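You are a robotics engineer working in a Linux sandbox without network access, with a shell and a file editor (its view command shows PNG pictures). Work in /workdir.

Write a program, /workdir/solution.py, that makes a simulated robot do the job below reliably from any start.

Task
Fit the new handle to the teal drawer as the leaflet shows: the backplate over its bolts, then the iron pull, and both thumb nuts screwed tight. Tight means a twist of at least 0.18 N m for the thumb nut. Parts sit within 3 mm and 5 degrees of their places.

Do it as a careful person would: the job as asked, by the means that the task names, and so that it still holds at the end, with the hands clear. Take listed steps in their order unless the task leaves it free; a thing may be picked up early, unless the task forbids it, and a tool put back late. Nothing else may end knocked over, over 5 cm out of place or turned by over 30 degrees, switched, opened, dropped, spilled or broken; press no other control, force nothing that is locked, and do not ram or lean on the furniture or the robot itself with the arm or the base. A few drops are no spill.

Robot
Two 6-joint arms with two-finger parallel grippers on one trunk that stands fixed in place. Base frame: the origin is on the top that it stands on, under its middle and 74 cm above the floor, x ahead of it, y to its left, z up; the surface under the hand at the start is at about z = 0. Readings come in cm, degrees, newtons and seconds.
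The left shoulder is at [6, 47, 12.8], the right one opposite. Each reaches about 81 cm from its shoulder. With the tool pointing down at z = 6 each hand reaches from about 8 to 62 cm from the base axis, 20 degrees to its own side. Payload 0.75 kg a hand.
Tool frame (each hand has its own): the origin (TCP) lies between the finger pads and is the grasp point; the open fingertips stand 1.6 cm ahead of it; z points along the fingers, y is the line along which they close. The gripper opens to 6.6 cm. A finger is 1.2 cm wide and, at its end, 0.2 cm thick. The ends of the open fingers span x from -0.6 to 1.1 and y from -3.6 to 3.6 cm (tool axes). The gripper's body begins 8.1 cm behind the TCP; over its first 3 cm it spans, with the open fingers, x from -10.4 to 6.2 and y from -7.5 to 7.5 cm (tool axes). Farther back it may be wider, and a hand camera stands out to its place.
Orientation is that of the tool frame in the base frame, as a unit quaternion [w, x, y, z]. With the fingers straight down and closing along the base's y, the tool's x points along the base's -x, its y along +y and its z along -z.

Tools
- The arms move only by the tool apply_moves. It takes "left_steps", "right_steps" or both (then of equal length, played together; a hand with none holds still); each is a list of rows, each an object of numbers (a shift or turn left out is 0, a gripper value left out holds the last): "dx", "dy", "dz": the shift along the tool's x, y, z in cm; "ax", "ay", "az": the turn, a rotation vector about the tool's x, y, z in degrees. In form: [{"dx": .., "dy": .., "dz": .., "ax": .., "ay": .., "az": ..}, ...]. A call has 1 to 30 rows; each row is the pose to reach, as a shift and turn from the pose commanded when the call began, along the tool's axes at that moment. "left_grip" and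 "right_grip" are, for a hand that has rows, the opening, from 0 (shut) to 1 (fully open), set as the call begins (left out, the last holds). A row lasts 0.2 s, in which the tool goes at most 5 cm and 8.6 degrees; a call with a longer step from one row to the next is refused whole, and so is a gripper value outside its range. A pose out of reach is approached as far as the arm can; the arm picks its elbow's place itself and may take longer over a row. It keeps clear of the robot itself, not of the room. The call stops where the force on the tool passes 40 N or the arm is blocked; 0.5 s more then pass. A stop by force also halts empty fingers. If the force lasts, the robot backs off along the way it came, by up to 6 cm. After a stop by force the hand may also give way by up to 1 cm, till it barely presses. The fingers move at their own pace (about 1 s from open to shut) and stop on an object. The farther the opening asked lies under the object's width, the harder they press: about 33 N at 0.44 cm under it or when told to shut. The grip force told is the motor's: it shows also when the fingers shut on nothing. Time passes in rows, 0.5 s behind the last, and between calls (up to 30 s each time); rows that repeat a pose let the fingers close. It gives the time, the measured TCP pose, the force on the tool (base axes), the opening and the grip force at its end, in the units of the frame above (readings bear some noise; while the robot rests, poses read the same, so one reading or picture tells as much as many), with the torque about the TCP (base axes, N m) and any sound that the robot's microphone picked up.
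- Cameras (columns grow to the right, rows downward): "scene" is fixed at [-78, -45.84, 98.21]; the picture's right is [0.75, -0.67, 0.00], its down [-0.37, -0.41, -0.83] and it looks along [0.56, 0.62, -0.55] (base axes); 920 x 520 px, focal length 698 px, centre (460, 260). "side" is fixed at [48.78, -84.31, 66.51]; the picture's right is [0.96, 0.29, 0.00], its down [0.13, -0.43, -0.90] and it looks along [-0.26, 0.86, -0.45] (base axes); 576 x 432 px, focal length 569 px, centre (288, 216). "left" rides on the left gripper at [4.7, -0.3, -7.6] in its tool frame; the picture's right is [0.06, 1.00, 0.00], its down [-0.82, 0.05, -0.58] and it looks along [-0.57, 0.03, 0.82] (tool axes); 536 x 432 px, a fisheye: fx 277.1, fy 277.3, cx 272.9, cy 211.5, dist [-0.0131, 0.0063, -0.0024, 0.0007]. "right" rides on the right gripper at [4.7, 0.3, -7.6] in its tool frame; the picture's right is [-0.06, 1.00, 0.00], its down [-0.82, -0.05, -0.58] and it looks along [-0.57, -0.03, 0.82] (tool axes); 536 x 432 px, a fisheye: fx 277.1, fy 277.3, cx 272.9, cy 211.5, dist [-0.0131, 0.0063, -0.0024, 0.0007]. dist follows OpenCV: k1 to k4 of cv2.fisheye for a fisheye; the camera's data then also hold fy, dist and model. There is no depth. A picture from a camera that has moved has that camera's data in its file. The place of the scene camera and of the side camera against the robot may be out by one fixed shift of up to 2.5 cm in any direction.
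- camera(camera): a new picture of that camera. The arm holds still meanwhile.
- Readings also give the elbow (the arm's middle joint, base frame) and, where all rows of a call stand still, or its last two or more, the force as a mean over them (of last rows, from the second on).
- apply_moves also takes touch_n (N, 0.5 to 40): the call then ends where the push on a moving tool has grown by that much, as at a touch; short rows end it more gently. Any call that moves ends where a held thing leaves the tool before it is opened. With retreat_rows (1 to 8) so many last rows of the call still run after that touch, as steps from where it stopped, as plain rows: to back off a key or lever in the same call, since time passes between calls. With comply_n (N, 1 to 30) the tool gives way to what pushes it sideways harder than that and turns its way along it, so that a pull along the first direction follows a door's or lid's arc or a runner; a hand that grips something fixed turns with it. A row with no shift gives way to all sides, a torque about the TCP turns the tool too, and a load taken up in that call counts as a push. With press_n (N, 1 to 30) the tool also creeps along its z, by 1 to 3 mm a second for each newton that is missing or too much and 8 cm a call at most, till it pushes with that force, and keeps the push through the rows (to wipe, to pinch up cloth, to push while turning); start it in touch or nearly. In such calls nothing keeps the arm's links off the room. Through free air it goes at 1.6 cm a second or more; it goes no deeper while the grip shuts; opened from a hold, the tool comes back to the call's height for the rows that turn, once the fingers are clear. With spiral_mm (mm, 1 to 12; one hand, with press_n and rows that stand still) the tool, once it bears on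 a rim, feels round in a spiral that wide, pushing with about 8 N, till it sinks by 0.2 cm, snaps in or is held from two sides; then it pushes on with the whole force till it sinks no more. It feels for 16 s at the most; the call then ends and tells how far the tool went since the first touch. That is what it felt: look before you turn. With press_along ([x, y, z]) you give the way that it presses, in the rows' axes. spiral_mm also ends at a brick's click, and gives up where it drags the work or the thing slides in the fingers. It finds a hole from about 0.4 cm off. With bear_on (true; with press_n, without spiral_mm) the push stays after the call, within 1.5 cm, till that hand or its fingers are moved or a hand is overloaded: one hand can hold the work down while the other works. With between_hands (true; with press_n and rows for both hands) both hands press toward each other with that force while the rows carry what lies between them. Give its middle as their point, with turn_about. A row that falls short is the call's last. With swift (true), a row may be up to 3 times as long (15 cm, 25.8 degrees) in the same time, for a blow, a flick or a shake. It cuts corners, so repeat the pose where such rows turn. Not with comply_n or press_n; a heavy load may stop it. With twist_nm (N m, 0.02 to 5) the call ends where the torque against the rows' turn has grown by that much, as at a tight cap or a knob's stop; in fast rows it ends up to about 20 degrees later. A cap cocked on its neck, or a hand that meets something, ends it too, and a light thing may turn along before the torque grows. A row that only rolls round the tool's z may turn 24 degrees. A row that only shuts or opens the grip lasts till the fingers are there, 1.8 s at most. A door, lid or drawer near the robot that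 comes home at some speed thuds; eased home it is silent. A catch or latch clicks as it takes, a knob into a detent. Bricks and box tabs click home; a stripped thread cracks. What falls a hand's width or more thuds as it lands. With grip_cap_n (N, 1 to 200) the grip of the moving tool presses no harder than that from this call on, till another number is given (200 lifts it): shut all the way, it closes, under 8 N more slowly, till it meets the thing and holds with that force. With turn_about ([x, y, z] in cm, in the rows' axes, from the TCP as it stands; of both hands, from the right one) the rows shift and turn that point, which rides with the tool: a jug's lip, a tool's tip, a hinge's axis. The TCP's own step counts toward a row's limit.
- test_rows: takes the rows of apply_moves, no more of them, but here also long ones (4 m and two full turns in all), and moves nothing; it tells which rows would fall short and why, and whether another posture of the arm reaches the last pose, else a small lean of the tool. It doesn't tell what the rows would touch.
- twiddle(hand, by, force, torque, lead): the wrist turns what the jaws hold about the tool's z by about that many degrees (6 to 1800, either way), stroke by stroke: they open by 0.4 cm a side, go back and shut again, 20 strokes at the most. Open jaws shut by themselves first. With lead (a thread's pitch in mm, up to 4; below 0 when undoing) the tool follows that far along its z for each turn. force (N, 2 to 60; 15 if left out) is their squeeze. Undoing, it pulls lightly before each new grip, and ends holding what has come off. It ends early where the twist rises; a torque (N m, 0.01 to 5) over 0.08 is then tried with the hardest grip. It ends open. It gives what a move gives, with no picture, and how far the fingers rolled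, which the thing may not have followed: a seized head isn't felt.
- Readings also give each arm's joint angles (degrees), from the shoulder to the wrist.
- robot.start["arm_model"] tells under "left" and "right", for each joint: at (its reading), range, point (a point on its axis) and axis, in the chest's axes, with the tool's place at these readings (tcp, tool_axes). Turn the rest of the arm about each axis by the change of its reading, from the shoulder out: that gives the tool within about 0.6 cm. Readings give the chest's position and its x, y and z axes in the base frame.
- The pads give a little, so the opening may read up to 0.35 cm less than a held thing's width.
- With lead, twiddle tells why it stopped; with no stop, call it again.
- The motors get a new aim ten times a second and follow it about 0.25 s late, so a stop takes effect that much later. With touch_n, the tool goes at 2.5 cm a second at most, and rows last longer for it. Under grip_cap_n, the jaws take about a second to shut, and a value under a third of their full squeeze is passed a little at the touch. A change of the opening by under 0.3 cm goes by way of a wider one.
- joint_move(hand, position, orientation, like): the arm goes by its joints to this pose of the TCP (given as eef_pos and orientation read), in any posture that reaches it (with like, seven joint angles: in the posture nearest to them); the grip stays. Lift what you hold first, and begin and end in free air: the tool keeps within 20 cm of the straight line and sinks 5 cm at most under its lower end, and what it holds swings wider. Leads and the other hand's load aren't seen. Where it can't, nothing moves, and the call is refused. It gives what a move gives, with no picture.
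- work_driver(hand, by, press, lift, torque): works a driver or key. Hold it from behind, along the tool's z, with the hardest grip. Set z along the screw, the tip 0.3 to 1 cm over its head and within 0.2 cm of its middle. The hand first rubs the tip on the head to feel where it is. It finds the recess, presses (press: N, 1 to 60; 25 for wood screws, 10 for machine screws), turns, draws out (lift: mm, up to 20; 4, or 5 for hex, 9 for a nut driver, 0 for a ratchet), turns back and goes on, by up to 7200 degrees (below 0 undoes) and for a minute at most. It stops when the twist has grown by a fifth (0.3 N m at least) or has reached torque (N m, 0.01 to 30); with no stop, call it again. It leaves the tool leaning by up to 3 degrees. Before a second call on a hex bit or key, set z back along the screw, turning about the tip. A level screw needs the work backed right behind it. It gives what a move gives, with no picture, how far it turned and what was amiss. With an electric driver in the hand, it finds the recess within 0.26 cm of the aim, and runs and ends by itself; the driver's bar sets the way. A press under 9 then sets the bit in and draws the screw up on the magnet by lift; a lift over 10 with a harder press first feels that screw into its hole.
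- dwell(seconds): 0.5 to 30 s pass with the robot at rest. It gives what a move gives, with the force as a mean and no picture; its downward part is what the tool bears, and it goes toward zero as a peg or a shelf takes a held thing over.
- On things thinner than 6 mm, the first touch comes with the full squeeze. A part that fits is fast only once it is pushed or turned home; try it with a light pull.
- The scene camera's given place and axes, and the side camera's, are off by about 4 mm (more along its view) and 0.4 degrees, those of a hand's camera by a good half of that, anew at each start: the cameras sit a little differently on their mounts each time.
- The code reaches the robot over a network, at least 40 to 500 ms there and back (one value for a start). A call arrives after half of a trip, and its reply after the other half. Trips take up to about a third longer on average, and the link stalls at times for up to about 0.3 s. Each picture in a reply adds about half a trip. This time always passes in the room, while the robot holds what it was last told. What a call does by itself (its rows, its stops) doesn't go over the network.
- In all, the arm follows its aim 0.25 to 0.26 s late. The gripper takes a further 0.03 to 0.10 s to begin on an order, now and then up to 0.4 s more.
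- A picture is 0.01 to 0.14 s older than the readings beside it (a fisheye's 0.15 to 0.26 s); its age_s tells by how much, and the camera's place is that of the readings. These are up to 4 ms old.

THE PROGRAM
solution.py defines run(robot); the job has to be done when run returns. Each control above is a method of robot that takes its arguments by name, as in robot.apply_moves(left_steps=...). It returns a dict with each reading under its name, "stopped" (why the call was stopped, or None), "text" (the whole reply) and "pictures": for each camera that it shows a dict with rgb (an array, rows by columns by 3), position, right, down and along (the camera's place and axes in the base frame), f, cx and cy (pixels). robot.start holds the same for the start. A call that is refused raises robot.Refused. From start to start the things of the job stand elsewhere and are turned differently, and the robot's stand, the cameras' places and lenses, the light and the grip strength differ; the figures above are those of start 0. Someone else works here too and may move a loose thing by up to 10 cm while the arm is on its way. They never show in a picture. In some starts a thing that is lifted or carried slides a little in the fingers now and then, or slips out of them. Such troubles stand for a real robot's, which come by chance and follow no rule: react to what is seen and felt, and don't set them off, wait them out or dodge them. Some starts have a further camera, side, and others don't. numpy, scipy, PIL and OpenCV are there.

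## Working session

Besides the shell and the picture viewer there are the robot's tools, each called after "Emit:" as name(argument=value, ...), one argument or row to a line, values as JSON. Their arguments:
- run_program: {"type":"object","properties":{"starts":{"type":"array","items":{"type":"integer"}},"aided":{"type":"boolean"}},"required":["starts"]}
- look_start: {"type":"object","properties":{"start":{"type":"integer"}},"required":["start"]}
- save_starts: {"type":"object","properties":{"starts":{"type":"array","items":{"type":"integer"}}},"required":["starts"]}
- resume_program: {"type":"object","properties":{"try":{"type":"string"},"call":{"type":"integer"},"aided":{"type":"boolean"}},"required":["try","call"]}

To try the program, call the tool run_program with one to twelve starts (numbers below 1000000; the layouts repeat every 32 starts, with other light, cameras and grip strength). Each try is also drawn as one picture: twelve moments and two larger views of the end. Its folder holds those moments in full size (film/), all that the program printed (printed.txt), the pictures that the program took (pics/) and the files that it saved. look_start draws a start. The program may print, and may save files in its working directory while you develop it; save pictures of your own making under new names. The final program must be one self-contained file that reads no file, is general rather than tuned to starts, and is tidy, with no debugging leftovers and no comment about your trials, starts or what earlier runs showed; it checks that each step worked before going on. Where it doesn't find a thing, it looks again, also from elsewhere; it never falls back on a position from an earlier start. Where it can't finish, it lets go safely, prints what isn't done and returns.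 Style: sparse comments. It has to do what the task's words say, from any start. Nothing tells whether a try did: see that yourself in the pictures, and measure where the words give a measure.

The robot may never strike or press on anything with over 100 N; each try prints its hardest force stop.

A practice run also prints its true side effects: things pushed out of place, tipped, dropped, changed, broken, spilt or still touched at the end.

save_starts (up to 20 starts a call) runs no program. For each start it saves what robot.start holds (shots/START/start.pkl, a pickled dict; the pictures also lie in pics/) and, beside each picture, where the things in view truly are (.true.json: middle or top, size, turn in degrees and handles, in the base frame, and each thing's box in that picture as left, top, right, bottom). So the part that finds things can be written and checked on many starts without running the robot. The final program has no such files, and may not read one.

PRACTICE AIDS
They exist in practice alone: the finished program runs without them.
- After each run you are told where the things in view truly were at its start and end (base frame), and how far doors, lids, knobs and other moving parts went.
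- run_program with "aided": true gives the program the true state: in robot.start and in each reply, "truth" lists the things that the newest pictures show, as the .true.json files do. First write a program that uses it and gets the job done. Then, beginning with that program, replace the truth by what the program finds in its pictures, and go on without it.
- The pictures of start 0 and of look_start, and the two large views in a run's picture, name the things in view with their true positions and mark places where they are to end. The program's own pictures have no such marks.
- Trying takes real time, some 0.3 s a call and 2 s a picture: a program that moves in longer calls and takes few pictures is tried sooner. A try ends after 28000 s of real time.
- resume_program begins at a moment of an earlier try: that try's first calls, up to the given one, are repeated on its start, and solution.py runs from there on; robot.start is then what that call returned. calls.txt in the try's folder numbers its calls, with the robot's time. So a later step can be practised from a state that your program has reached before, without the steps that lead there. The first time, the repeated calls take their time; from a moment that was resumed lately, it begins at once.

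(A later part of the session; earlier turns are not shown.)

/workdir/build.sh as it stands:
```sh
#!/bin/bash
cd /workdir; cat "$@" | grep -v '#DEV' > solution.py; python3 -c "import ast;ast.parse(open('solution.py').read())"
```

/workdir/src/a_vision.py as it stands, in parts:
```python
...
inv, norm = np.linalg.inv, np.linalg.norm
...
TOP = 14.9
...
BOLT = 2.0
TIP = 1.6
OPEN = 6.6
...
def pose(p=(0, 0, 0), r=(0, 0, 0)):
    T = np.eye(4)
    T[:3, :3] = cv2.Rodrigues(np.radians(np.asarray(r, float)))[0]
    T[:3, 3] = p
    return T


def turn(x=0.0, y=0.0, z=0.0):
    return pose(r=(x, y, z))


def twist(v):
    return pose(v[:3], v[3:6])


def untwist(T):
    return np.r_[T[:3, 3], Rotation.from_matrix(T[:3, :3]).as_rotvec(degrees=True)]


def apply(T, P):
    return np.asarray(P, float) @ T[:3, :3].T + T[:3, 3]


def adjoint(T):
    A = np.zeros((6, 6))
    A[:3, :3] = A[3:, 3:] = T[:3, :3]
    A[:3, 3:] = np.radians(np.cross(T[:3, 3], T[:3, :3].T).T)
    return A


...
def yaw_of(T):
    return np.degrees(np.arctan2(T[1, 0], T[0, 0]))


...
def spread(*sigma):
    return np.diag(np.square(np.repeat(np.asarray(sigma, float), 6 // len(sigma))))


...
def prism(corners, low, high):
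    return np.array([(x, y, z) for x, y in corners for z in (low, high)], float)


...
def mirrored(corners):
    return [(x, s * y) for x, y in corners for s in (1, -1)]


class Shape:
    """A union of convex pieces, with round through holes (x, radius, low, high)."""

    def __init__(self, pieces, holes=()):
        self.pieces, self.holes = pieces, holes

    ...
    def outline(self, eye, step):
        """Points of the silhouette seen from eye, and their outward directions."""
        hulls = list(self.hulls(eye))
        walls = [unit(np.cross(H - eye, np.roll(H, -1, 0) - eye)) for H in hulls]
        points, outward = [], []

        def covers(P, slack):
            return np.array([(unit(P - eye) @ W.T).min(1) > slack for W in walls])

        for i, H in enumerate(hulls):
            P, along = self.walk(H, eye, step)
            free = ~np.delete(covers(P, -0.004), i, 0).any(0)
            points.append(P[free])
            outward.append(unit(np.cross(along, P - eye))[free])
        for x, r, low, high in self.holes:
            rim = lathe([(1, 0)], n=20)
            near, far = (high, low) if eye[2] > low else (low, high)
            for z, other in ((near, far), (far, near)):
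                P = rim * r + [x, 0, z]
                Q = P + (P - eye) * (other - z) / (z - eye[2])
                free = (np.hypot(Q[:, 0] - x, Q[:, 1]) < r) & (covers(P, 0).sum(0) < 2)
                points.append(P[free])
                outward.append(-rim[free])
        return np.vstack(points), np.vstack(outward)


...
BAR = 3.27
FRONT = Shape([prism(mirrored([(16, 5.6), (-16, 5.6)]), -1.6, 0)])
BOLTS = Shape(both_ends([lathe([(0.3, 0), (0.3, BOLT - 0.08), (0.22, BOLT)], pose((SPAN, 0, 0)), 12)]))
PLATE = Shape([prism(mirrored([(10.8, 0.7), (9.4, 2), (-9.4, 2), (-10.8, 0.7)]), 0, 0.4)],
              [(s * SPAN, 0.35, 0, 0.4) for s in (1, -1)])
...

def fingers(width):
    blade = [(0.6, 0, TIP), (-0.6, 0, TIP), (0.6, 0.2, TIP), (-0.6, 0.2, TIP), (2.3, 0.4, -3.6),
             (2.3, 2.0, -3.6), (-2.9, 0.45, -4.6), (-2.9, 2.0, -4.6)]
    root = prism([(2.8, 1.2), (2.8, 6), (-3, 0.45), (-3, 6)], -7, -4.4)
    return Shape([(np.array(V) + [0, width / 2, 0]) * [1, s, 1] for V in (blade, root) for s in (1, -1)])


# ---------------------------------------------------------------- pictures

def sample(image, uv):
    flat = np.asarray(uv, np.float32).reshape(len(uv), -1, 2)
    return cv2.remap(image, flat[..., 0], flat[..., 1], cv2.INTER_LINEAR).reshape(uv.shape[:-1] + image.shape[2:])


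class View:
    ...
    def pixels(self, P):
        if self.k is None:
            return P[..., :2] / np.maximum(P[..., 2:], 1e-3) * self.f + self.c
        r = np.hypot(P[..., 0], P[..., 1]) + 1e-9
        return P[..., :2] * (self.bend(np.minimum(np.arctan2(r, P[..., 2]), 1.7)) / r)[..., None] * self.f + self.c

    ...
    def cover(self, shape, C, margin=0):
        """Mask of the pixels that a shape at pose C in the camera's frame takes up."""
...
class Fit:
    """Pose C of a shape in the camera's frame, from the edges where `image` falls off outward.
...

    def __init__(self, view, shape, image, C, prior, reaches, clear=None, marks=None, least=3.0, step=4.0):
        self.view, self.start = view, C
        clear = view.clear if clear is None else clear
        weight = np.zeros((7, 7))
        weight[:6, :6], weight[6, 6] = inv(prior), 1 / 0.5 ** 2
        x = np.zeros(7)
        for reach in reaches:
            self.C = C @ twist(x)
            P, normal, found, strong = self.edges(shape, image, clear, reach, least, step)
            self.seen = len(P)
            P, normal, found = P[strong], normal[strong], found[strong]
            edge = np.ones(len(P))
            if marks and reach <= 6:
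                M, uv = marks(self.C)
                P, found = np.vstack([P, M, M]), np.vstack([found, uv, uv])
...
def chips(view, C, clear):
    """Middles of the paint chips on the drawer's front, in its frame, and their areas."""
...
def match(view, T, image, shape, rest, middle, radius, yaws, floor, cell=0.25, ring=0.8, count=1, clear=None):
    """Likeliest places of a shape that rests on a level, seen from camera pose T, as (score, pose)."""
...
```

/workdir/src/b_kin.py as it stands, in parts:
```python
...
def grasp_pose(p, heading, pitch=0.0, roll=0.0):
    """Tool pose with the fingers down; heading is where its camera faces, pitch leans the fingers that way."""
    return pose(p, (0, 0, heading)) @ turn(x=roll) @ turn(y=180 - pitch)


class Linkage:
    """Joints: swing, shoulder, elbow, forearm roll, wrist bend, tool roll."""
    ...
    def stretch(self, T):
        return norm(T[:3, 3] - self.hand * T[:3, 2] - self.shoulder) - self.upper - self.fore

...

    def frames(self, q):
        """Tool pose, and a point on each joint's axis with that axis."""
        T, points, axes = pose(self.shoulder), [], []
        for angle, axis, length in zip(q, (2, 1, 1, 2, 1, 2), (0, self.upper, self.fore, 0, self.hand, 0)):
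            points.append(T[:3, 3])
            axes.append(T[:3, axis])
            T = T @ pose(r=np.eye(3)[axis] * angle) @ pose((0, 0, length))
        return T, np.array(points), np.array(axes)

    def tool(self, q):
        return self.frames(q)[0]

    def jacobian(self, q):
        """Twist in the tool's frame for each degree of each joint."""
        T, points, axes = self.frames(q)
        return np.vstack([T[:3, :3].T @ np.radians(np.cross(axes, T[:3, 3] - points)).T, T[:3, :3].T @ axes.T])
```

View /workdir/v/a.png

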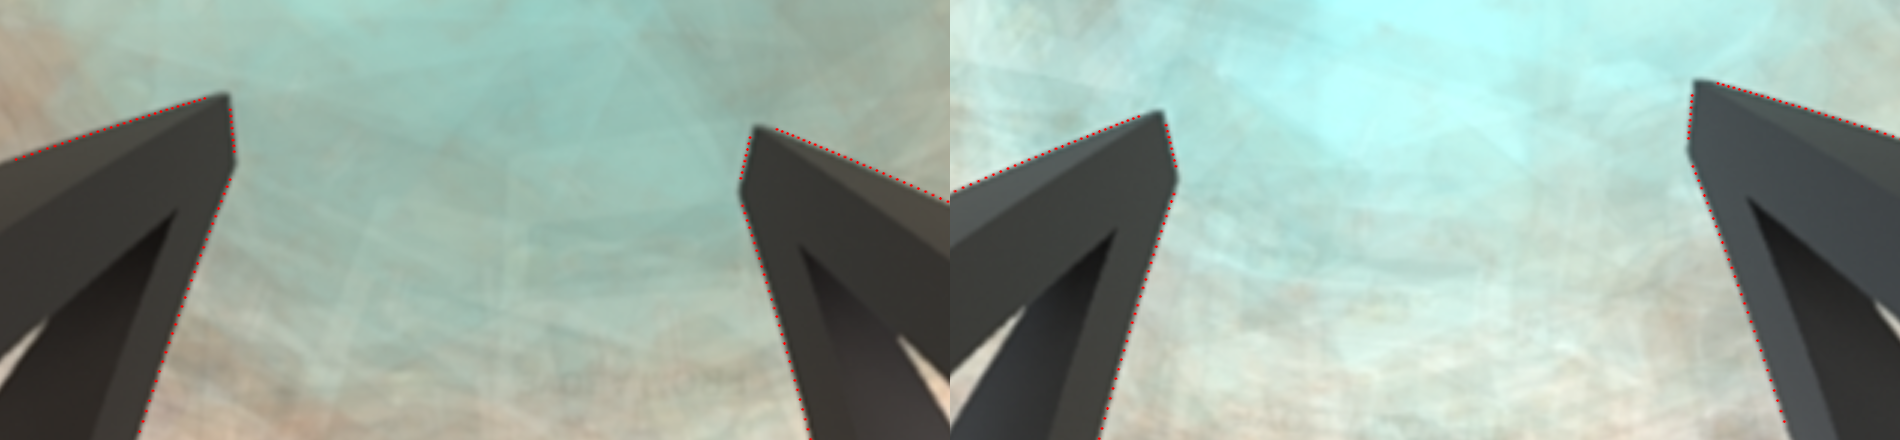

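```bash
cd /workdir; python3 - <<'E'
s=open('src/a_vision.py').read()
a=s.index("def fingers(width):"); b=s.index("# ---------------------------------------------------------------- pictures")
s=s[:a]+'''def fingers(width):
    blade = [(0.84, 0.02, TIP), (-0.155, 0.02, TIP), (0.84, 0.2, TIP), (2.0, 2.0, -3.6), (-2.13, 0.52, -4.6)]
    root = prism([(2.8, 1.2), (2.8, 6), (-2.4, 0.6), (-2.4, 6)], -7, -4.2)
    pieces = [(np.array(V) + [0, width / 2, 0]) * [1, s, 1] for V in (blade, root) for s in (1, -1)]
    return Shape(pieces, sharp_above=-1.8)


'''+s[b:]
s=s.replace("TIP = 1.6","TIP = 1.56")
s=s.replace('''holes=()):
        self.pieces, self.holes = pieces, holes''','''holes=(), sharp_above=-99):
        self.pieces, self.holes, self.sharp_above = pieces, holes, sharp_above''')
s=s.replace("free = ~np.delete(covers(P, -0.004), i, 0).any(0)","free = ~np.delete(covers(P, -0.004), i, 0).any(0) & (P[:, 2] > self.sharp_above)")
s=s.replace("FRONT = Shape([prism(mirrored([(16, 5.6), (-16, 5.6)]), -1.6, 0)])",'''FRONT = Shape([np.vstack([prism(mirrored([(16 - i, 5.6 - i), (i - 16, 5.6 - i)]), -1.6, z)
                          for i, z in ((0, -0.17), (0.05, -0.05), (0.17, 0))])], sharp_above=-0.5)
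CHIPS = np.array([(-2.41, -3.07, 0), (-0.64, 3.07, 0), (15.16, -0.58, 0), (-13.88, 0.73, 0), (6.2, 1.19, 0),
                  (11.28, -4.28, 0), (1.04, -5.11, 0), (-9.76, -0.7, 0), (-11.38, 4.71, 0), (-15.29, -3.3, 0),
                  (1.29, 2.81, 0), (-15.11, 1.03, 0), (3.98, 0.83, 0), (13.86, 2.25, 0), (0.84, -2.15, 0),
                  (-5.62, 2.9, 0), (-8.41, 3.16, 0), (-10.49, 2.06, 0)])''')
s=s.replace('''least=3.0, step=4.0):
        self.view, self.start = view, C
''','''least=3.0, step=4.0,
                 begin=None):
        self.view = view
''').replace("        x = np.zeros(7)\n","        x = np.zeros(7) if begin is None else np.r_[untwist(inv(C) @ begin), 0]\n")
s=s.replace('''def sample(image, uv):
''','''def sample(image, uv):
    if not len(uv):
        return np.zeros(uv.shape[:-1])
''')
open('src/a_vision.py','w').write(s)

s=open('src/b_kin.py').read()
a=s.index("    def frames(self, q):"); b=s.index("    def tool(self, q):")
s=s[:a]+'''    def frames(self, q):
        """Tool pose, and a point on each joint's axis with that axis; q may hold many postures."""
        q = np.radians(q)
        T, points, axes = np.tile(pose(self.shoulder), q.shape[:-1] + (1, 1)), [], []
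        for j, length in enumerate((0, self.upper, self.fore, 0, self.hand, 0)):
            a, b, axis = (0, 1, 2) if j in (0, 3, 5) else (2, 0, 1)
            points.append(T[..., :3, 3].copy())
            axes.append(T[..., :3, axis].copy())
            c, s = np.cos(q[..., j, None]), np.sin(q[..., j, None])
            T[..., a], T[..., b] = c * T[..., a] + s * T[..., b], c * T[..., b] - s * T[..., a]
            T[..., 3] += length * T[..., 2]
        return T, np.array(points), np.array(axes)

'''+s[b:]
s+='''

# -------------------------------------------------------------------- arms

PLAY = np.array([0.16, 0.68, 0.32, 0.12, 0.16, 0.19])
SAG = np.array([0, -1.0, -0.55, 0, 0, 0])


class Trouble(Exception):
    pass


class Arm:
    """One arm. Poses are true ones: the readings corrected by `error` (six joint offsets, camera mount)."""

    def __init__(self, robot, side, error):
        self.robot, self.side, self.error = robot, side, error
        self.links = Linkage(robot.start, side)
        self.lag = SAG.copy()
        self.read(robot.start)
        self.home = self.q + SAG
        self.rated_mount = inv(self.links.tool(self.q)) @ View(robot.start["pictures"][side]).T
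        self.load, self.hold, self.calibrated = None, None, False

    def read(self, reply):
        links, (w, *xyz) = self.links, reply[self.side + "_orientation"]
        T = pose(reply[self.side + "_eef_pos"], Rotation.from_quat([*xyz, w]).as_rotvec(degrees=True))
        joints = links.zero + links.sign * np.delete(reply[self.side + "_joint angles"], 2)
        weight = np.array([5, 5, 5, 0.5, 0.5, 0.5])
        J = links.jacobian(joints) * weight[:, None]
        self.q = joints + np.linalg.solve(J.T @ J + np.eye(6), J.T @ (weight * untwist(inv(links.tool(joints)) @ T)))
        self.width = reply[self.side + "_gripper_width"]
        self.reply = reply

    def call(self, tool, aim=None, **arguments):
        self.read(getattr(self.robot, tool)(**arguments))
        self.lag = SAG + (0 if aim is None else np.clip(aim - self.q - SAG, -1.3 * PLAY, 1.3 * PLAY))
        return self.reply

    @property
    def tool(self):
        return self.links.tool(self.q + self.error[:6])

    @property
    def mount(self):
        return self.rated_mount @ twist(self.error[6:])

    @property
    def camera(self):
        return self.tool @ self.mount

    def angles(self, T):
        return self.links.angles(T) - self.error[:6]

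    def reaches(self, T, spare=1.0):
        if self.links.stretch(T) > -spare:
            return False
        q = self.angles(T)
        inside = (q > self.links.limits[:, 0] + 5).all() and (q < self.links.limits[:, 1] - 5).all()
        return inside and q[2] < 148 and abs(q[3]) < 80 and q[4] > 20 and abs(q[5]) < 145

    def follow(self, path, pace=4.0, rest=0, **options):
        """Command the postures of path in turn; False if the robot stopped on the way."""
        aims, last = [], self.q + self.lag
        for q in path:
            T = self.links.tool(np.linspace(last, q, 9))
            steps = np.array([untwist(inv(a) @ b) for a, b in zip(T, T[1:])])
            n = int(8 * max(norm(steps[:, :3], axis=1).max() / pace, norm(steps[:, 3:], axis=1).max() / 7.5)) + 1
            aims += list(np.linspace(last, q, n + 1)[1:])
            last = q
        aims += [last] * rest
        origin = self.q + self.lag
        for part in np.array_split(np.array(aims), (len(aims) + 21) // 22):
            rows = [untwist(T) for T in inv(self.links.tool(origin)) @ self.links.tool(part)]
            steps = [dict(zip(("dx", "dy", "dz", "ax", "ay", "az"), row.tolist())) for row in rows]
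            origin = part[-1]
            if self.call("apply_moves", origin, **{self.side + "_steps": steps}, **options)["stopped"]:
                return False
        return True

    def aim(self, q, before):
        """The command that brings sagging joints with friction from `before` to rest at q."""
        return q + SAG + PLAY * np.tanh((q - before) / 0.1)

    def slide(self, T, pace=2.0, **options):
        """Go to T along a straight line."""
        begin, was = self.tool, self.q
        way = untwist(inv(begin) @ T)
        n = int(norm(way[:3]) / 1.5) + 1
        postures = [was] + [self.angles(begin @ twist(way * (k + 1) / n)) for k in range(n)]
        path = [self.aim(q, before) for before, q in zip(postures, postures[1:])]
        done = self.follow([path[0] - postures[1] + was] + path, pace, **options)
        self.note_motion(postures[-2])
        return done

    def note_motion(self, was):
        moved = abs(self.q - was) > 0.08 + 0.15 * PLAY
        self.lag[moved] = (SAG + PLAY * np.sign(self.q - was))[moved]

    def settle(self, T, within, tries=10):
        """Creep to T till each part of the twist left is within its bound, moving as few joints as will do."""
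        within = np.asarray(within, float)
        for _ in range(tries):
            miss = untwist(inv(self.tool) @ T) / within
            if abs(miss).max() < 1:
                return True
            J = self.links.jacobian(self.q) / within[:, None]
            choices = []
            for bits in range(1, 64):
                A = J * (bits >> np.arange(6) & 1)
                step = np.linalg.solve(A.T @ A + 0.05 * np.eye(6), A.T @ miss)
                choices.append((norm(miss - A @ step) ** 2 + norm(0.05 * A) ** 2 + 0.05 * step @ step, step))
            step = min(choices, key=lambda c: c[0])[1]
            slack, was = self.lag - SAG, self.q
            push = np.sign(step) * np.maximum(0.85 * PLAY, slack * np.sign(step))
            self.follow([was + 0.9 * step + SAG + np.where(step != 0, push, np.clip(slack, -0.7 * PLAY, 0.7 * PLAY))])
            self.note_motion(was)
        return abs(untwist(inv(self.tool) @ T) / within).max() < 1

    def grip(self, width, force=200, rows=3):
        steps = {self.side + "_steps": [{"dz": 0.0}] * rows, self.side + "_grip": float(np.clip(width / OPEN, 0, 1))}
        self.call("apply_moves", self.q + self.lag, grip_cap_n=force, **steps)

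    def look(self):
        self.call("dwell", self.q + self.lag, seconds=0.5)
        view = View(self.robot.camera(camera=self.side)["pictures"][self.side])
        view.frame = view.clear
        view.clear = view.frame * (1 - view.cover(fingers(self.width), inv(self.mount), 4 if self.calibrated else 12))
        return view


class Belief:
    """Kalman filter over both arms' errors, the drawer's pose and the pose of one loose part."""

    SLOTS = {"left": slice(0, 12), "right": slice(12, 24), "drawer": slice(24, 30), "part": slice(30, 36)}

    def __init__(self):
        self.x = np.zeros(36)
        self.P = np.diag(np.square([1.3, 0.5, 0.6, 2.8, 1.6, 3.0, 0.22, 0.22, 0.22, 0.2, 0.15, 0.1] * 2 + [1] * 12))
        self.base = {}

    def place(self, slot, T, cov):
        s = self.SLOTS[slot]
        self.base[slot], self.x[s], self.P[s], self.P[:, s] = T, 0, 0, 0
        self.P[s, s] = cov

    def where(self, slot):
        return self.base[slot] @ twist(self.x[self.SLOTS[slot]])

    def expect(self, arm, slot=None):
        """Pose in the arm's camera of a slot's thing (or of the tool), its Jacobian and its covariance."""
        H, first = np.zeros((6, 36)), self.SLOTS[arm.side].start
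        C = inv(arm.camera) @ self.where(slot) if slot else inv(arm.mount)
        to_thing = adjoint(inv(arm.mount @ C))
        H[:, first + 6:first + 12] = -adjoint(inv(C))
        if slot:
            H[:, first:first + 6] = -to_thing @ arm.links.jacobian(arm.q + arm.error[:6])
            H[:, self.SLOTS[slot]] = np.eye(6)
        return C, H, H @ self.P @ H.T + to_thing @ spread(0.04, 0.15) @ to_thing.T * (1 if slot else 0.2)

    def absorb(self, H, S, fit):
        gain = self.P @ H.T @ inv(S)
        self.x += gain @ fit.shift
        self.P -= gain @ (S - fit.cov) @ gain.T
        self.P = (self.P + self.P.T) / 2
'''
open('src/b_kin.py','w').write(s)
E
cat > src/z_dev.py <<'E'
import pickle, time, traceback
np.set_printoptions(precision=2,suppress=True,linewidth=200)
class _Rec:
    def __init__(s,robot):
        s.r=robot; s.start=robot.start; s.Refused=robot.Refused; s.log=[('start',{},robot.start)]; s.n=0; s.truth=robot.start.get('truth',[])
    def __getattr__(s,name):
        def f(**kw):
            r=getattr(s.r,name)(**kw); s.n+=1; s.log.append((name,kw,r)); s.truth=r.get('truth',s.truth)
            extra=[l for l in r['text'].split('\n') if not l.startswith(('t:','left_','right_','chest','head pan','taken','left joints','right joints'))]
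            if extra or r['stopped']: note('  !',name,r['stopped'],' | '.join(extra)[:330])
            return r
        return f
REC=None; _k=[0]
def note(*a): print(REC.n if REC else '',*[round(float(x),2) if isinstance(x,(float,np.floating)) else x for x in a])
def show(tag,v,items):
    sc=1.5; im=cv2.resize(np.clip(v.rgb[...,::-1],0,255).astype(np.uint8),None,fx=sc,fy=sc,interpolation=cv2.INTER_CUBIC)
    cols=[(0,0,255),(0,255,0),(255,0,255),(0,255,255),(255,128,0)]
    for k,(sh,C) in enumerate(items):
        P=sh if isinstance(sh,np.ndarray) else sh.outline(inv(C)[:3,3],5/v.f[0])[0]
        for u in v.pixels(apply(C,P)):
            if abs(u).max()<3000: cv2.circle(im,tuple(np.round(((u+.5)*sc-.5)*8).astype(int)),6,cols[k%5],-1,cv2.LINE_AA,3)
    _k[0]+=1; cv2.imwrite(f'd{REC.n:03d}_{_k[0]:03d}_{tag}.jpg',im,[1,88])
def true(name): return [(t['centre'],t['yaw'],t['tilt'],t['foot_top_z']) for t in REC.truth if name in t['name']]
_run=run
def run(robot):
    global REC
    REC=_Rec(robot); t0=time.process_time()
    try: _run(REC)
    except Exception: traceback.print_exc(); raise
    finally:
        print('cpu',round(time.process_time()-t0)); pickle.dump(REC.log,open('log.pkl','wb'))
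        print(' '*1600)
E
cat > src/x_exp.py <<'E'
from b_kin import *  #DEV
def tealness(v): return np.clip((v.g-v.r)/(v.g+v.r+20),-.02,.08)
class Job:
    def __init__(s,robot):
        s.robot=robot; s.belief=Belief(); s.arms={h:Arm(robot,h,s.belief.x[Belief.SLOTS[h]]) for h in('left','right')}
    def go(s,arm,*Ts):
        qs=[arm.q]+[arm.angles(T) for T in Ts]; arm.follow([arm.aim(b,a) for a,b in zip(qs,qs[1:])],3); arm.note_motion(qs[-2])
    def fit_front(s,v,C,S,begin,clear):
        def marks(C):
            c=chips(v,C,clear*(1-v.cover(BOLTS,C,3)))[:,:3]; d=norm(c[:,None]-CHIPS,axis=2); ok=d.min(1)<.5
            return CHIPS[d.argmin(1)[ok]],v.pixels(apply(C,c[ok]))
        return Fit(v,FRONT,v.g-v.r,C,S,(8,5,3,2),clear,marks,2,begin=begin)
    def calibrate(s,arm,D):
        v=arm.look(); b=s.belief
        C,H,S=b.expect(arm); f=Fit(v,fingers(arm.width),-v.g,C,S,(16,10,5,2,2),v.frame); b.absorb(H,S,f); arm.calibrated=True
        note('fingers',f.shift,f.share,f.good); Cf=f.C
        sc,W=match(v,arm.camera,tealness(v),FRONT,pose((0,0,TOP)),D[:3,3],5,yaw_of(D)+np.arange(-10,11,2),.02,.4,1.5)[0]
        begin=Fit(v,FRONT,v.g-v.r,inv(arm.camera)@W,spread(.5,2),(20,12,6,4),least=2).C
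        if 'drawer' not in b.base: b.place('drawer',D,spread(1,1,.02,.03,.03,1))
        C,H,S=b.expect(arm,'drawer'); f=s.fit_front(v,C,S,begin,v.clear); b.absorb(H,S,f)
        note('drawer',f.share,f.marks,arm.error); show('cal',v,[(FRONT,f.C),(BOLTS,f.C),(fingers(arm.width),Cf)])
    def see(s,arm,shape=None,feat=None,loose=1.,on=()):
        v=arm.look(); b=s.belief; clear=v.clear; items=[]
        if shape:
            A=adjoint(inv(arm.hold)); g=Fit(v,shape,feat(v),inv(arm.mount)@arm.hold,A@spread(.3,.15,.2,2,4,1.5)@A.T*loose**2,(16,8,4,2,2) if loose>.5 else (4,2,2),step=3)
            arm.hold=arm.mount@g.C; clear=clear*(1-v.cover(shape,g.C,3)); items=[(shape,g.C)]
            note(' held',untwist(turn(y=180)@arm.hold),g.share,g.swell)
        C,H,S=b.expect(arm,'drawer')
        for sh,z in on: clear=clear*(1-v.cover(sh,C@pose((0,0,z)),4))
        f=s.fit_front(v,C,S,None,clear); b.absorb(H,S,f)
        note(' drawer',f.share,f.marks,f.shift,'part',untwist(inv(f.C)@g.C) if shape else '')
        show('see',v,[(FRONT,f.C),(BOLTS,f.C)]+items)
        return arm.camera@f.C
    def part(s,arm,shape,feat,W,first=True):
        v=arm.look(); b=s.belief
        if first:
            sc,W=match(v,arm.camera,feat(v),shape,pose((0,0,W[2,3])),W[:3,3],4,yaw_of(W)+np.arange(-8,9,2),3)[0]
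            b.place('part',W,spread(1,1,.03,.05,.05,3))
        C,H,S=b.expect(arm,'part'); f=Fit(v,shape,feat(v),C,S,(10,5,3,2),least=2,step=3); b.absorb(H,S,f)
        note('part',f.share,f.shift,untwist(b.where('part'))); show('part',v,[(shape,f.C)])
        return b.where('part')
white=lambda v:np.minimum(v.r,v.b)
def tp(name,z,k=0):
    t=true(name)[k]; return pose([*t[0][:2],z],[0,0,t[1]])
def run(robot):
    j=Job(robot); a=j.arms['left']; D=tp('drawer',TOP); W=tp('backplate',1.4)
    j.go(a,D@grasp_pose([0,3,11],90)); j.calibrate(a,D)
    j.go(a,D@grasp_pose([-5,0,8],0)); j.see(a)
    j.go(a,W@grasp_pose([-4,0,23],0),W@grasp_pose([-5,0,13],0)); W=j.part(a,PLATE,white,W)
    G=grasp_pose([-2.7,0,.2+1.0],0)
    j.go(a,W@pose([0,0,3])@G); W=j.part(a,PLATE,white,W,False)
    a.slide(W@G,1); note(untwist(inv(a.tool)@W@G)); a.settle(W@G,[.1,.07,.07,.5,.7,.5]); note(untwist(inv(a.tool)@W@G))
    a.grip(0); a.hold=inv(a.tool)@W; note(a.width,a.reply['left_grip_force'],true('backplate'))
    a.slide(W@pose([0,0,3])@G); note(true('backplate'))
    D=j.belief.where('drawer')
    j.go(a,W@pose([0,0,19])@G,D@pose([0,1,4.5])@G); D=j.see(a,PLATE,white)
    for off in ([0,0,0],[.1,0,0],[0,.1,0],[.2,0,0],[0,.2,0],[0,0,1.4],[0,.3,0],[-.4,0,0]):
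        note('=====',off)
        goal=lambda z:D@pose([*off[:2],z],[0,0,off[2]])@inv(a.hold)
        a.slide(goal(2.9),1); D=j.see(a,PLATE,white,.3); a.slide(goal(2.3),1); a.settle(goal(2.25),[.04,.04,.08,.6,.4,.2],14); D=j.see(a,PLATE,white,.1)
        for z in(2.0,1.75,1.5,1.2):
            a.slide(goal(z),.3); note(z,untwist(inv(D)@a.tool@a.hold),a.reply['left_wrist_force'],true('backplate'),true('drawer')[0][:3])
            if (inv(D)@a.tool@a.hold)[2,3]>z+.35: break
        D=j.see(a,PLATE,white,1)
        a.slide(pose([0,0,1.6])@a.tool,.5)
E
./build.sh src/a_vision.py src/b_kin.py src/x_exp.py src/z_dev.py
```

```text
(no output)
```

Emit:
run_program(
  starts=[5],
  aided=true,
)

```text
start 5: the program ran to its end; ended at 201 s after 196 calls; force stops 12, the hardest at 50 N; side effects: none; picture: runs/007_start5/film.png
truly, at the start (base frame, cm): painted drawer middle [26.2, 3.7, 8.5], turned -78.0 degrees; enamel backplate middle [33.5, 25.5, 1.6], turned 0.0 degrees; iron pull middle [41.9, 38.8, 2.0], turned -65.0 degrees; thumb nut middle [26.7, -17.7, 0.8], turned 117.0 degrees; thumb nut middle [38.8, -6.5, 0.8], turned -86.0 degrees; wooden rest middle [33.5, 25.5, 0.7], turned -90.0 degrees; covered button middle [31.7, -42.3, 2.1], turned 90.0 degrees; covered button middle [26.1, -42.3, 2.1], turned 90.0 degrees; covered button middle [37.3, -42.3, 2.1], turned 90.0 degrees; covered button middle [31.7, -36.7, 2.1], turned 90.0 degrees; covered button middle [26.1, -36.7, 2.1], turned 90.0 degrees; covered button middle [37.3, -36.7, 2.1], turned 90.0 degrees; button block middle [34.5, -39.5, 1.1], turned -90.0 degrees; covered button middle [42.9, -36.7, 2.1], turned 90.0 degrees; padded ottoman lid middle [34.5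, -70.0, 2.5], turned -90.0 degrees; leaflet middle [59.4, -1.7, 13.3], turned -88.0 degrees
truly, at the end (base frame, cm): painted drawer middle [26.6, 2.6, 8.5], turned -80.0 degrees; enamel backplate middle [33.5, 25.5, 1.6], turned 0.0 degrees; iron pull middle [41.9, 38.8, 2.0], turned -65.0 degrees; thumb nut middle [26.7, -17.7, 0.8], turned 117.0 degrees; thumb nut middle [38.8, -6.5, 0.8], turned -86.0 degrees; covered button middle [31.7, -42.3, 2.1], turned 90.0 degrees; covered button middle [26.1, -42.3, 2.1], turned 90.0 degrees; covered button middle [37.3, -42.3, 2.1], turned 90.0 degrees; covered button middle [31.7, -36.7, 2.1], turned 90.0 degrees; covered button middle [26.1, -36.7, 2.1], turned 90.0 degrees; wooden rest middle [33.5, 25.5, 0.7], turned -90.0 degrees; covered button middle [37.3, -36.7, 2.1], turned 90.0 degrees; button block middle [34.5, -39.5, 1.1], turned -90.0 degrees; covered button middle [42.9, -36.7, 2.1], turned 90.0 degrees; leaflet middle [59.4, -1.7, 13.3], turned -88.0 degrees; padded ottoman lid middle [34.5, -70.0, 2.5], turned -90.0 degrees
2.6, 8.5], -80.0, 0)
191   ! apply_moves None stops so far: 12, the hardest at 50 N
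191 1.75 [-0.43 -0.11  1.84 -0.2   0.11 -0.07] [4.1, -8.6, 4.5] [([33.5, 25.5, 1.6], 0.0, 0, [1.4, 1.8])] ([26.6, 2.6, 8.5], -80.0, 0)
192   ! apply_moves None stops so far: 12, the hardest at 50 N
192 1.5 [-0.36 -0.1   1.54 -0.16 -0.01 -0.05] [4.1, -8.0, 4.0] [([33.5, 25.5, 1.6], 0.0, 0, [1.4, 1.8])] ([26.6, 2.6, 8.5], -80.0, 0)
193   ! apply_moves None stops so far: 12, the hardest at 50 N
193 1.2 [-0.43  0.05  0.84  0.13  0.17  0.01] [7.0, -11.3, 3.8] [([33.5, 25.5, 1.6], 0.0, 0, [1.4, 1.8])] ([26.6, 2.6, 8.5], -80.0, 0)
194   ! dwell None stops so far: 12, the hardest at 50 N
195  held [-0.75  1.34 -5.35  8.06 11.05 -4.1 ] 0.03 -0.01
195  drawer 0.35 0 [ 0.    0.02  0.    0.04 -0.   -0.03] part [-0.53  0.04  0.82  0.1   1.05 -0.06]
196   ! apply_moves None stops so far: 12, the hardest at 50 N
cpu 4
```

```bash
cd /workdir; R=$(ls -d runs/* | tail -1); cut -c1-200 $R/printed.txt | head -150
```

```text
3 fingers [-0.    0.2   0.01  0.04  0.07 -0.1 ] 0.92 86
3 drawer 0.99 16 [-0.79  0.34  0.13  0.52 -3.02  1.55 -0.19 -0.02 -0.01 -0.08 -0.05  0.07]
6  drawer 1.0 12 [-0.05  0.19 -0.01  0.46  0.34 -0.29] part 
9 part 0.97 [-0.21 -0.09 -0.04 -0.02  0.13 -0.64] [34.38 25.43  1.4   0.    0.   -0.59]
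10   ! apply_moves stopped in row 4 (left hand): the force on the tool passed its limit at 40 N (the readings are from after the stop); the commanded pose is now the measured one stops so far: 1, the 
11   ! dwell None stops so far: 1, the hardest at 40 N
12 part 0.97 [-0.07  0.01 -0.06  0.02  0.14 -0.01] [34.38 25.38  1.39  0.    0.01 -0.57]
13   ! apply_moves stopped in row 11 (left hand): the force on the tool passed its limit at 40 N (the readings are from after the stop); the commanded pose is now the measured one stops so far: 2, the
13 [ 2.52  0.71  4.22 -4.19  5.03  1.47]
14   ! apply_moves stopped in row 2 (left hand): the force on the tool passed its limit at 50 N (the readings are from after the stop); the commanded pose is now the measured one stops so far: 3, the 
15   ! apply_moves stopped in row 2 (left hand): the force on the tool passed its limit at 42 N (the readings are from after the stop); the commanded pose is now the measured one stops so far: 4, the 
16   ! apply_moves stopped in row 2 (left hand): the force on the tool passed its limit at 42 N (the readings are from after the stop); the commanded pose is now the measured one stops so far: 5, the 
17   ! apply_moves stopped in row 2 (left hand): the force on the tool passed its limit at 40 N (the readings are from after the stop); the commanded pose is now the measured one stops so far: 6, the 
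18   ! apply_moves stopped in row 2 (left hand): the force on the tool passed its limit at 41 N (the readings are from after the stop); the commanded pose is now the measured one stops so far: 7, the 
19   ! apply_moves stopped in row 2 (left hand): the force on the tool passed its limit at 40 N (the readings are from after the stop); the commanded pose is now the measured one stops so far: 8, the 
20   ! apply_moves stopped in row 2 (left hand): the force on the tool passed its limit at 40 N (the readings are from after the stop); the commanded pose is now the measured one stops so far: 9, the 
21   ! apply_moves stopped in row 2 (left hand): the force on the tool passed its limit at 40 N (the readings are from after the stop); the commanded pose is now the measured one stops so far: 10, the
22   ! apply_moves stopped in row 2 (left hand): the force on the tool passed its limit at 40 N (the readings are from after the stop); the commanded pose is now the measured one stops so far: 11, the
23   ! apply_moves stopped in row 2 (left hand): the force on the tool passed its limit at 41 N (the readings are from after the stop); the commanded pose is now the measured one stops so far: 12, the
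23 [ 2.79  0.91  3.97 -5.49  5.57  3.71]
24   ! apply_moves None stops so far: 12, the hardest at 50 N
24 0.0 25.7 [([33.5, 25.5, 1.6], 0.0, 0, [1.4, 1.8])]
25   ! apply_moves None stops so far: 12, the hardest at 50 N
25 [([33.5, 25.5, 1.6], 0.0, 0, [1.4, 1.8])]
26   ! apply_moves None stops so far: 12, the hardest at 50 N
27   ! dwell None stops so far: 12, the hardest at 50 N
28  held [-0.13  1.06 -5.45  6.41  5.26 -4.25] 0.01 -0.02
28  drawer 0.0 0 [ 0.  0. -0. -0. -0.  0.] part [-3.02  1.42 -0.07  5.98  5.92 -5.55]
28 ===== [0, 0, 0]
29   ! apply_moves None stops so far: 12, the hardest at 50 N
30   ! dwell None stops so far: 12, the hardest at 50 N
31  held [-0.06  1.08 -5.44  6.56  4.71 -4.21] 0.02 0.08
31  drawer 0.23 0 [ 0.01  0.12 -0.    0.23 -0.03  0.04] part [ 0.16  0.07  2.95  0.13 -0.59  0.11]
32   ! apply_moves None stops so far: 12, the hardest at 50 N
33   ! apply_moves None stops so far: 12, the hardest at 50 N
34   ! apply_moves None stops so far: 12, the hardest at 50 N
35   ! apply_moves None stops so far: 12, the hardest at 50 N
36   ! apply_moves None stops so far: 12, the hardest at 50 N
37   ! apply_moves None stops so far: 12, the hardest at 50 N
38   ! apply_moves None stops so far: 12, the hardest at 50 N
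39   ! apply_moves None stops so far: 12, the hardest at 50 N
40   ! apply_moves None stops so far: 12, the hardest at 50 N
41   ! apply_moves None stops so far: 12, the hardest at 50 N
42   ! apply_moves None stops so far: 12, the hardest at 50 N
43   ! apply_moves None stops so far: 12, the hardest at 50 N
44   ! apply_moves None stops so far: 12, the hardest at 50 N
45   ! apply_moves None stops so far: 12, the hardest at 50 N
46   ! apply_moves None stops so far: 12, the hardest at 50 N
47   ! dwell None stops so far: 12, the hardest at 50 N
48  held [-0.06  1.08 -5.44  6.56  4.71 -4.21] 0.0 0.0
48  drawer 0.22 0 [ 0.    0.07  0.01  0.13 -0.02  0.01] part [-0.1  -0.07  2.29 -0.09  0.2  -0.17]
49   ! apply_moves None stops so far: 12, the hardest at 50 N
49 2.0 [ 0.05  0.02  2.15  0.01 -0.13  0.19] [5.6, -10.0, 5.5] [([33.5, 25.5, 1.6], 0.0, 0, [1.4, 1.8])] ([26.6, 2.6, 8.5], -80.0, 0)
50   ! apply_moves None stops so far: 12, the hardest at 50 N
50 1.75 [-0.03 -0.01  1.35 -0.08  0.24 -0.09] [7.2, -12.5, 3.9] [([33.5, 25.5, 1.6], 0.0, 0, [1.4, 1.8])] ([26.6, 2.6, 8.5], -80.0, 0)
51   ! apply_moves None stops so far: 12, the hardest at 50 N
51 1.5 [-0.06 -0.02  1.43 -0.09  0.28 -0.11] [0.4, 1.3, -5.8] [([33.5, 25.5, 1.6], 0.0, 0, [1.4, 1.8])] ([26.6, 2.6, 8.5], -80.0, 0)
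52   ! apply_moves None stops so far: 12, the hardest at 50 N
52 1.2 [ 0.3   0.08  1.26  0.14 -0.54 -0.07] [8.2, -13.2, 4.0] [([33.5, 25.5, 1.6], 0.0, 0, [1.4, 1.8])] ([26.6, 2.6, 8.5], -80.0, 0)
53   ! dwell None stops so far: 12, the hardest at 50 N
54  held [-0.13  1.06 -5.45  6.38  5.29 -4.36] 0.03 -0.0
54  drawer 0.25 0 [ 0.    0.05  0.01  0.07 -0.01 -0.  ] part [ 0.22  0.04  1.25 -0.05  0.04 -0.25]
55   ! apply_moves None stops so far: 12, the hardest at 50 N
55 ===== [0.1, 0, 0]
56   ! apply_moves None stops so far: 12, the hardest at 50 N
57   ! dwell None stops so far: 12, the hardest at 50 N
58  held [-0.17  1.07 -5.45  6.44  5.6  -4.37] 0.02 0.0
58  drawer 0.31 0 [ 0.    0.04  0.    0.07 -0.   -0.02] part [ 0.09  0.03  2.83 -0.05  0.48 -0.08]
59   ! apply_moves None stops so far: 12, the hardest at 50 N
60   ! apply_moves None stops so far: 12, the hardest at 50 N
61   ! apply_moves None stops so far: 12, the hardest at 50 N
62   ! apply_moves None stops so far: 12, the hardest at 50 N
63   ! apply_moves None stops so far: 12, the hardest at 50 N
64   ! apply_moves None stops so far: 12, the hardest at 50 N
65   ! apply_moves None stops so far: 12, the hardest at 50 N
66   ! apply_moves None stops so far: 12, the hardest at 50 N
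67   ! apply_moves None stops so far: 12, the hardest at 50 N
68   ! apply_moves None stops so far: 12, the hardest at 50 N
69   ! apply_moves None stops so far: 12, the hardest at 50 N
70   ! apply_moves None stops so far: 12, the hardest at 50 N
71   ! apply_moves None stops so far: 12, the hardest at 50 N
72   ! apply_moves None stops so far: 12, the hardest at 50 N
73   ! apply_moves None stops so far: 12, the hardest at 50 N
74   ! dwell None stops so far: 12, the hardest at 50 N
75  held [-0.16  1.07 -5.45  6.44  5.59 -4.37] 0.01 -0.03
75  drawer 0.25 0 [ 0.    0.04  0.    0.08 -0.01 -0.01] part [ 0.05 -0.08  2.14 -0.17  0.02  0.11]
76   ! apply_moves None stops so far: 12, the hardest at 50 N
76 2.0 [ 0.08  0.05  2.08  0.16 -0.03  0.15] [3.4, -5.9, 5.2] [([33.5, 25.5, 1.6], 0.0, 0, [1.4, 1.8])] ([26.6, 2.6, 8.5], -80.0, 0)
77   ! apply_moves None stops so far: 12, the hardest at 50 N
77 1.75 [ 0.13  0.02  1.83  0.02 -0.13 -0.15] [4.0, -8.7, 5.8] [([33.5, 25.5, 1.6], 0.0, 0, [1.4, 1.8])] ([26.6, 2.6, 8.5], -80.0, 0)
78   ! apply_moves None stops so far: 12, the hardest at 50 N
78 1.5 [ 0.18  0.03  1.6   0.07 -0.19  0.21] [7.0, -12.5, 5.2] [([33.5, 25.5, 1.6], 0.0, 0, [1.4, 1.8])] ([26.6, 2.6, 8.5], -80.0, 0)
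79   ! apply_moves None stops so far: 12, the hardest at 50 N
79 1.2 [ 0.03  0.03  1.04  0.02  0.19 -0.17] [8.7, -12.9, 4.5] [([33.5, 25.5, 1.6], 0.0, 0, [1.4, 1.8])] ([26.6, 2.6, 8.5], -80.0, 0)
80   ! dwell None stops so far: 12, the hardest at 50 N
81  held [-0.31  1.11 -5.45  6.64  6.8  -4.25] 0.02 0.01
81  drawer 0.23 0 [ 0.    0.05  0.01  0.08 -0.02 -0.02] part [-0.13  0.04  1.02  0.17  1.39 -0.08]
82   ! apply_moves None stops so far: 12, the hardest at 50 N
82 ===== [0, 0.1, 0]
83   ! apply_moves None stops so far: 12, the hardest at 50 N
84   ! dwell None stops so far: 12, the hardest at 50 N
85  held [-0.31  1.11 -5.45  6.68  6.8  -4.25] 0.03 0.02
85  drawer 0.29 0 [ 0.    0.03 -0.    0.06 -0.   -0.02] part [ 0.09  0.18  3.12  0.29 -0.31  0.12]
86   ! apply_moves None stops so far: 12, the hardest at 50 N
87   ! apply_moves None stops so far: 12, the hardest at 50 N
88   ! apply_moves None stops so far: 12, the hardest at 50 N
89   ! apply_moves None stops so far: 12, the hardest at 50 N
90   ! apply_moves None stops so far: 12, the hardest at 50 N
91   ! apply_moves None stops so far: 12, the hardest at 50 N
92   ! apply_moves None stops so far: 12, the hardest at 50 N
93   ! dwell None stops so far: 12, the hardest at 50 N
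94  held [-0.31  1.11 -5.45  6.68  6.8  -4.25] 0.01 -0.0
94  drawer 0.28 0 [ 0.    0.03  0.    0.05 -0.   -0.02] part [-0.    0.06  2.2   0.   -0.   -0.3 ]
95   ! apply_moves None stops so far: 12, the hardest at 50 N
95 2.0 [-0.03  0.01  1.93 -0.2   0.1  -0.04] [5.5, -10.3, 4.3] [([33.5, 25.5, 1.6], 0.0, 0, [1.4, 1.8])] ([26.6, 2.6, 8.5], -80.0, 0)
96   ! apply_moves None stops so far: 12, the hardest at 50 N
96 1.75 [-0.    0.18  1.62  0.18  0.08  0.  ] [6.7, -12.1, 5.1] [([33.5, 25.5, 1.6], 0.0, 0, [1.4, 1.8])] ([26.6, 2.6, 8.5], -80.0, 0)
97   ! apply_moves None stops so far: 12, the hardest at 50 N
97 1.5 [ 0.08  0.03  1.55 -0.18 -0.14 -0.07] [7.0, -11.5, 4.9] [([33.5, 25.5, 1.6], 0.0, 0, [1.4, 1.8])] ([26.6, 2.6, 8.5], -80.0, 0)
98   ! apply_moves None stops so far: 12, the hardest at 50 N
98 1.2 [-0.1   0.17  1.07  0.06  0.27 -0.02] [5.9, -10.3, 3.0] [([33.5, 25.5, 1.6], 0.0, 0, [1.4, 1.8])] ([26.6, 2.6, 8.5], -80.0, 0)
99   ! dwell None stops so far: 12, the hardest at 50 N
100  held [-0.18  1.41 -5.35  8.71  5.97 -4.04] 0.04 0.06
100  drawer 0.28 0 [ 0.    0.03  0.01  0.05 -0.   -0.02] part [-0.02  0.51  1.16  2.15 -0.45  0.38]
101   ! apply_moves None stops so far: 12, the hardest at 50 N
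101 ===== [0.2, 0, 0]
102   ! apply_moves None stops so far: 12, the hardest at 50 N
103   ! dwell None stops so far: 12, the hardest at 50 N
104  held [-0.19  1.38 -5.36  8.46  6.05 -3.98] 0.02 -0.0
104  drawer 0.32 0 [ 0.    0.02  0.    0.05 -0.   -0.03] part [ 0.15  0.08  3.09 -0.22  0.16  0.38]
105   ! apply_moves None stops so far: 12, the hardest at 50 N
106   ! apply_moves None stops so far: 12, the hardest at 50 N
107   ! apply_moves None stops so far: 12, the hardest at 50 N
108   ! apply_moves None stops so far: 12, the hardest at 50 N
109   ! apply_moves None stops so far: 12, the hardest at 50 N
110   ! apply_moves None stops so far: 12, the hardest at 50 N
111   ! apply_moves None stops so far: 12, the hardest at 50 N
112   ! apply_moves None stops so far: 12, the hardest at 50 N
113   ! apply_moves None stops so far: 12, the hardest at 50 N
114   ! apply_moves None stops so far: 12, the hardest at 50 N
115   ! apply_moves None stops so far: 12, the hardest at 50 N
116   ! dwell None stops so far: 12, the hardest at 50 N
117  held [-0.19  1.37 -5.36  8.45  6.05 -3.98] 0.01 0.04
117  drawer 0.31 0 [ 0.    0.02  0.    0.04 -0.   -0.03] part [ 0.23  0.05  2.32  0.37 -0.16  0.03]
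118   ! apply_moves None stops so far: 12, the hardest at 50 N
118 2.0 [ 0.28  0.1   2.22  0.11 -0.38  0.08] [1.9, -3.9, 4.7] [([33.5, 25.5, 1.6], 0.0, 0, [1.4, 1.8])] ([26.6, 2.6, 8.5], -80.0, 0)
119   ! apply_moves None stops so far: 12, the hardest at 50 N
119 1.75 [ 0.17  0.08  1.66 -0.02 -0.    0.21] [4.1, -7.4, 4.4] [([33.5, 25.5, 1.6], 0.0, 0, [1.4, 1.8])] ([26.6, 2.6, 8.5], -80.0, 0)
120   ! apply_moves None stops so far: 12, the hardest at 50 N
120 1.5 [ 0.21  0.02  1.61 -0.1  -0.07 -0.03] [5.2, -9.1, 5.0] [([33.5, 25.5, 1.6], 0.0, 0, [1.4, 1.8])] ([26.6, 2.6, 8.5], -80.0, 0)
```

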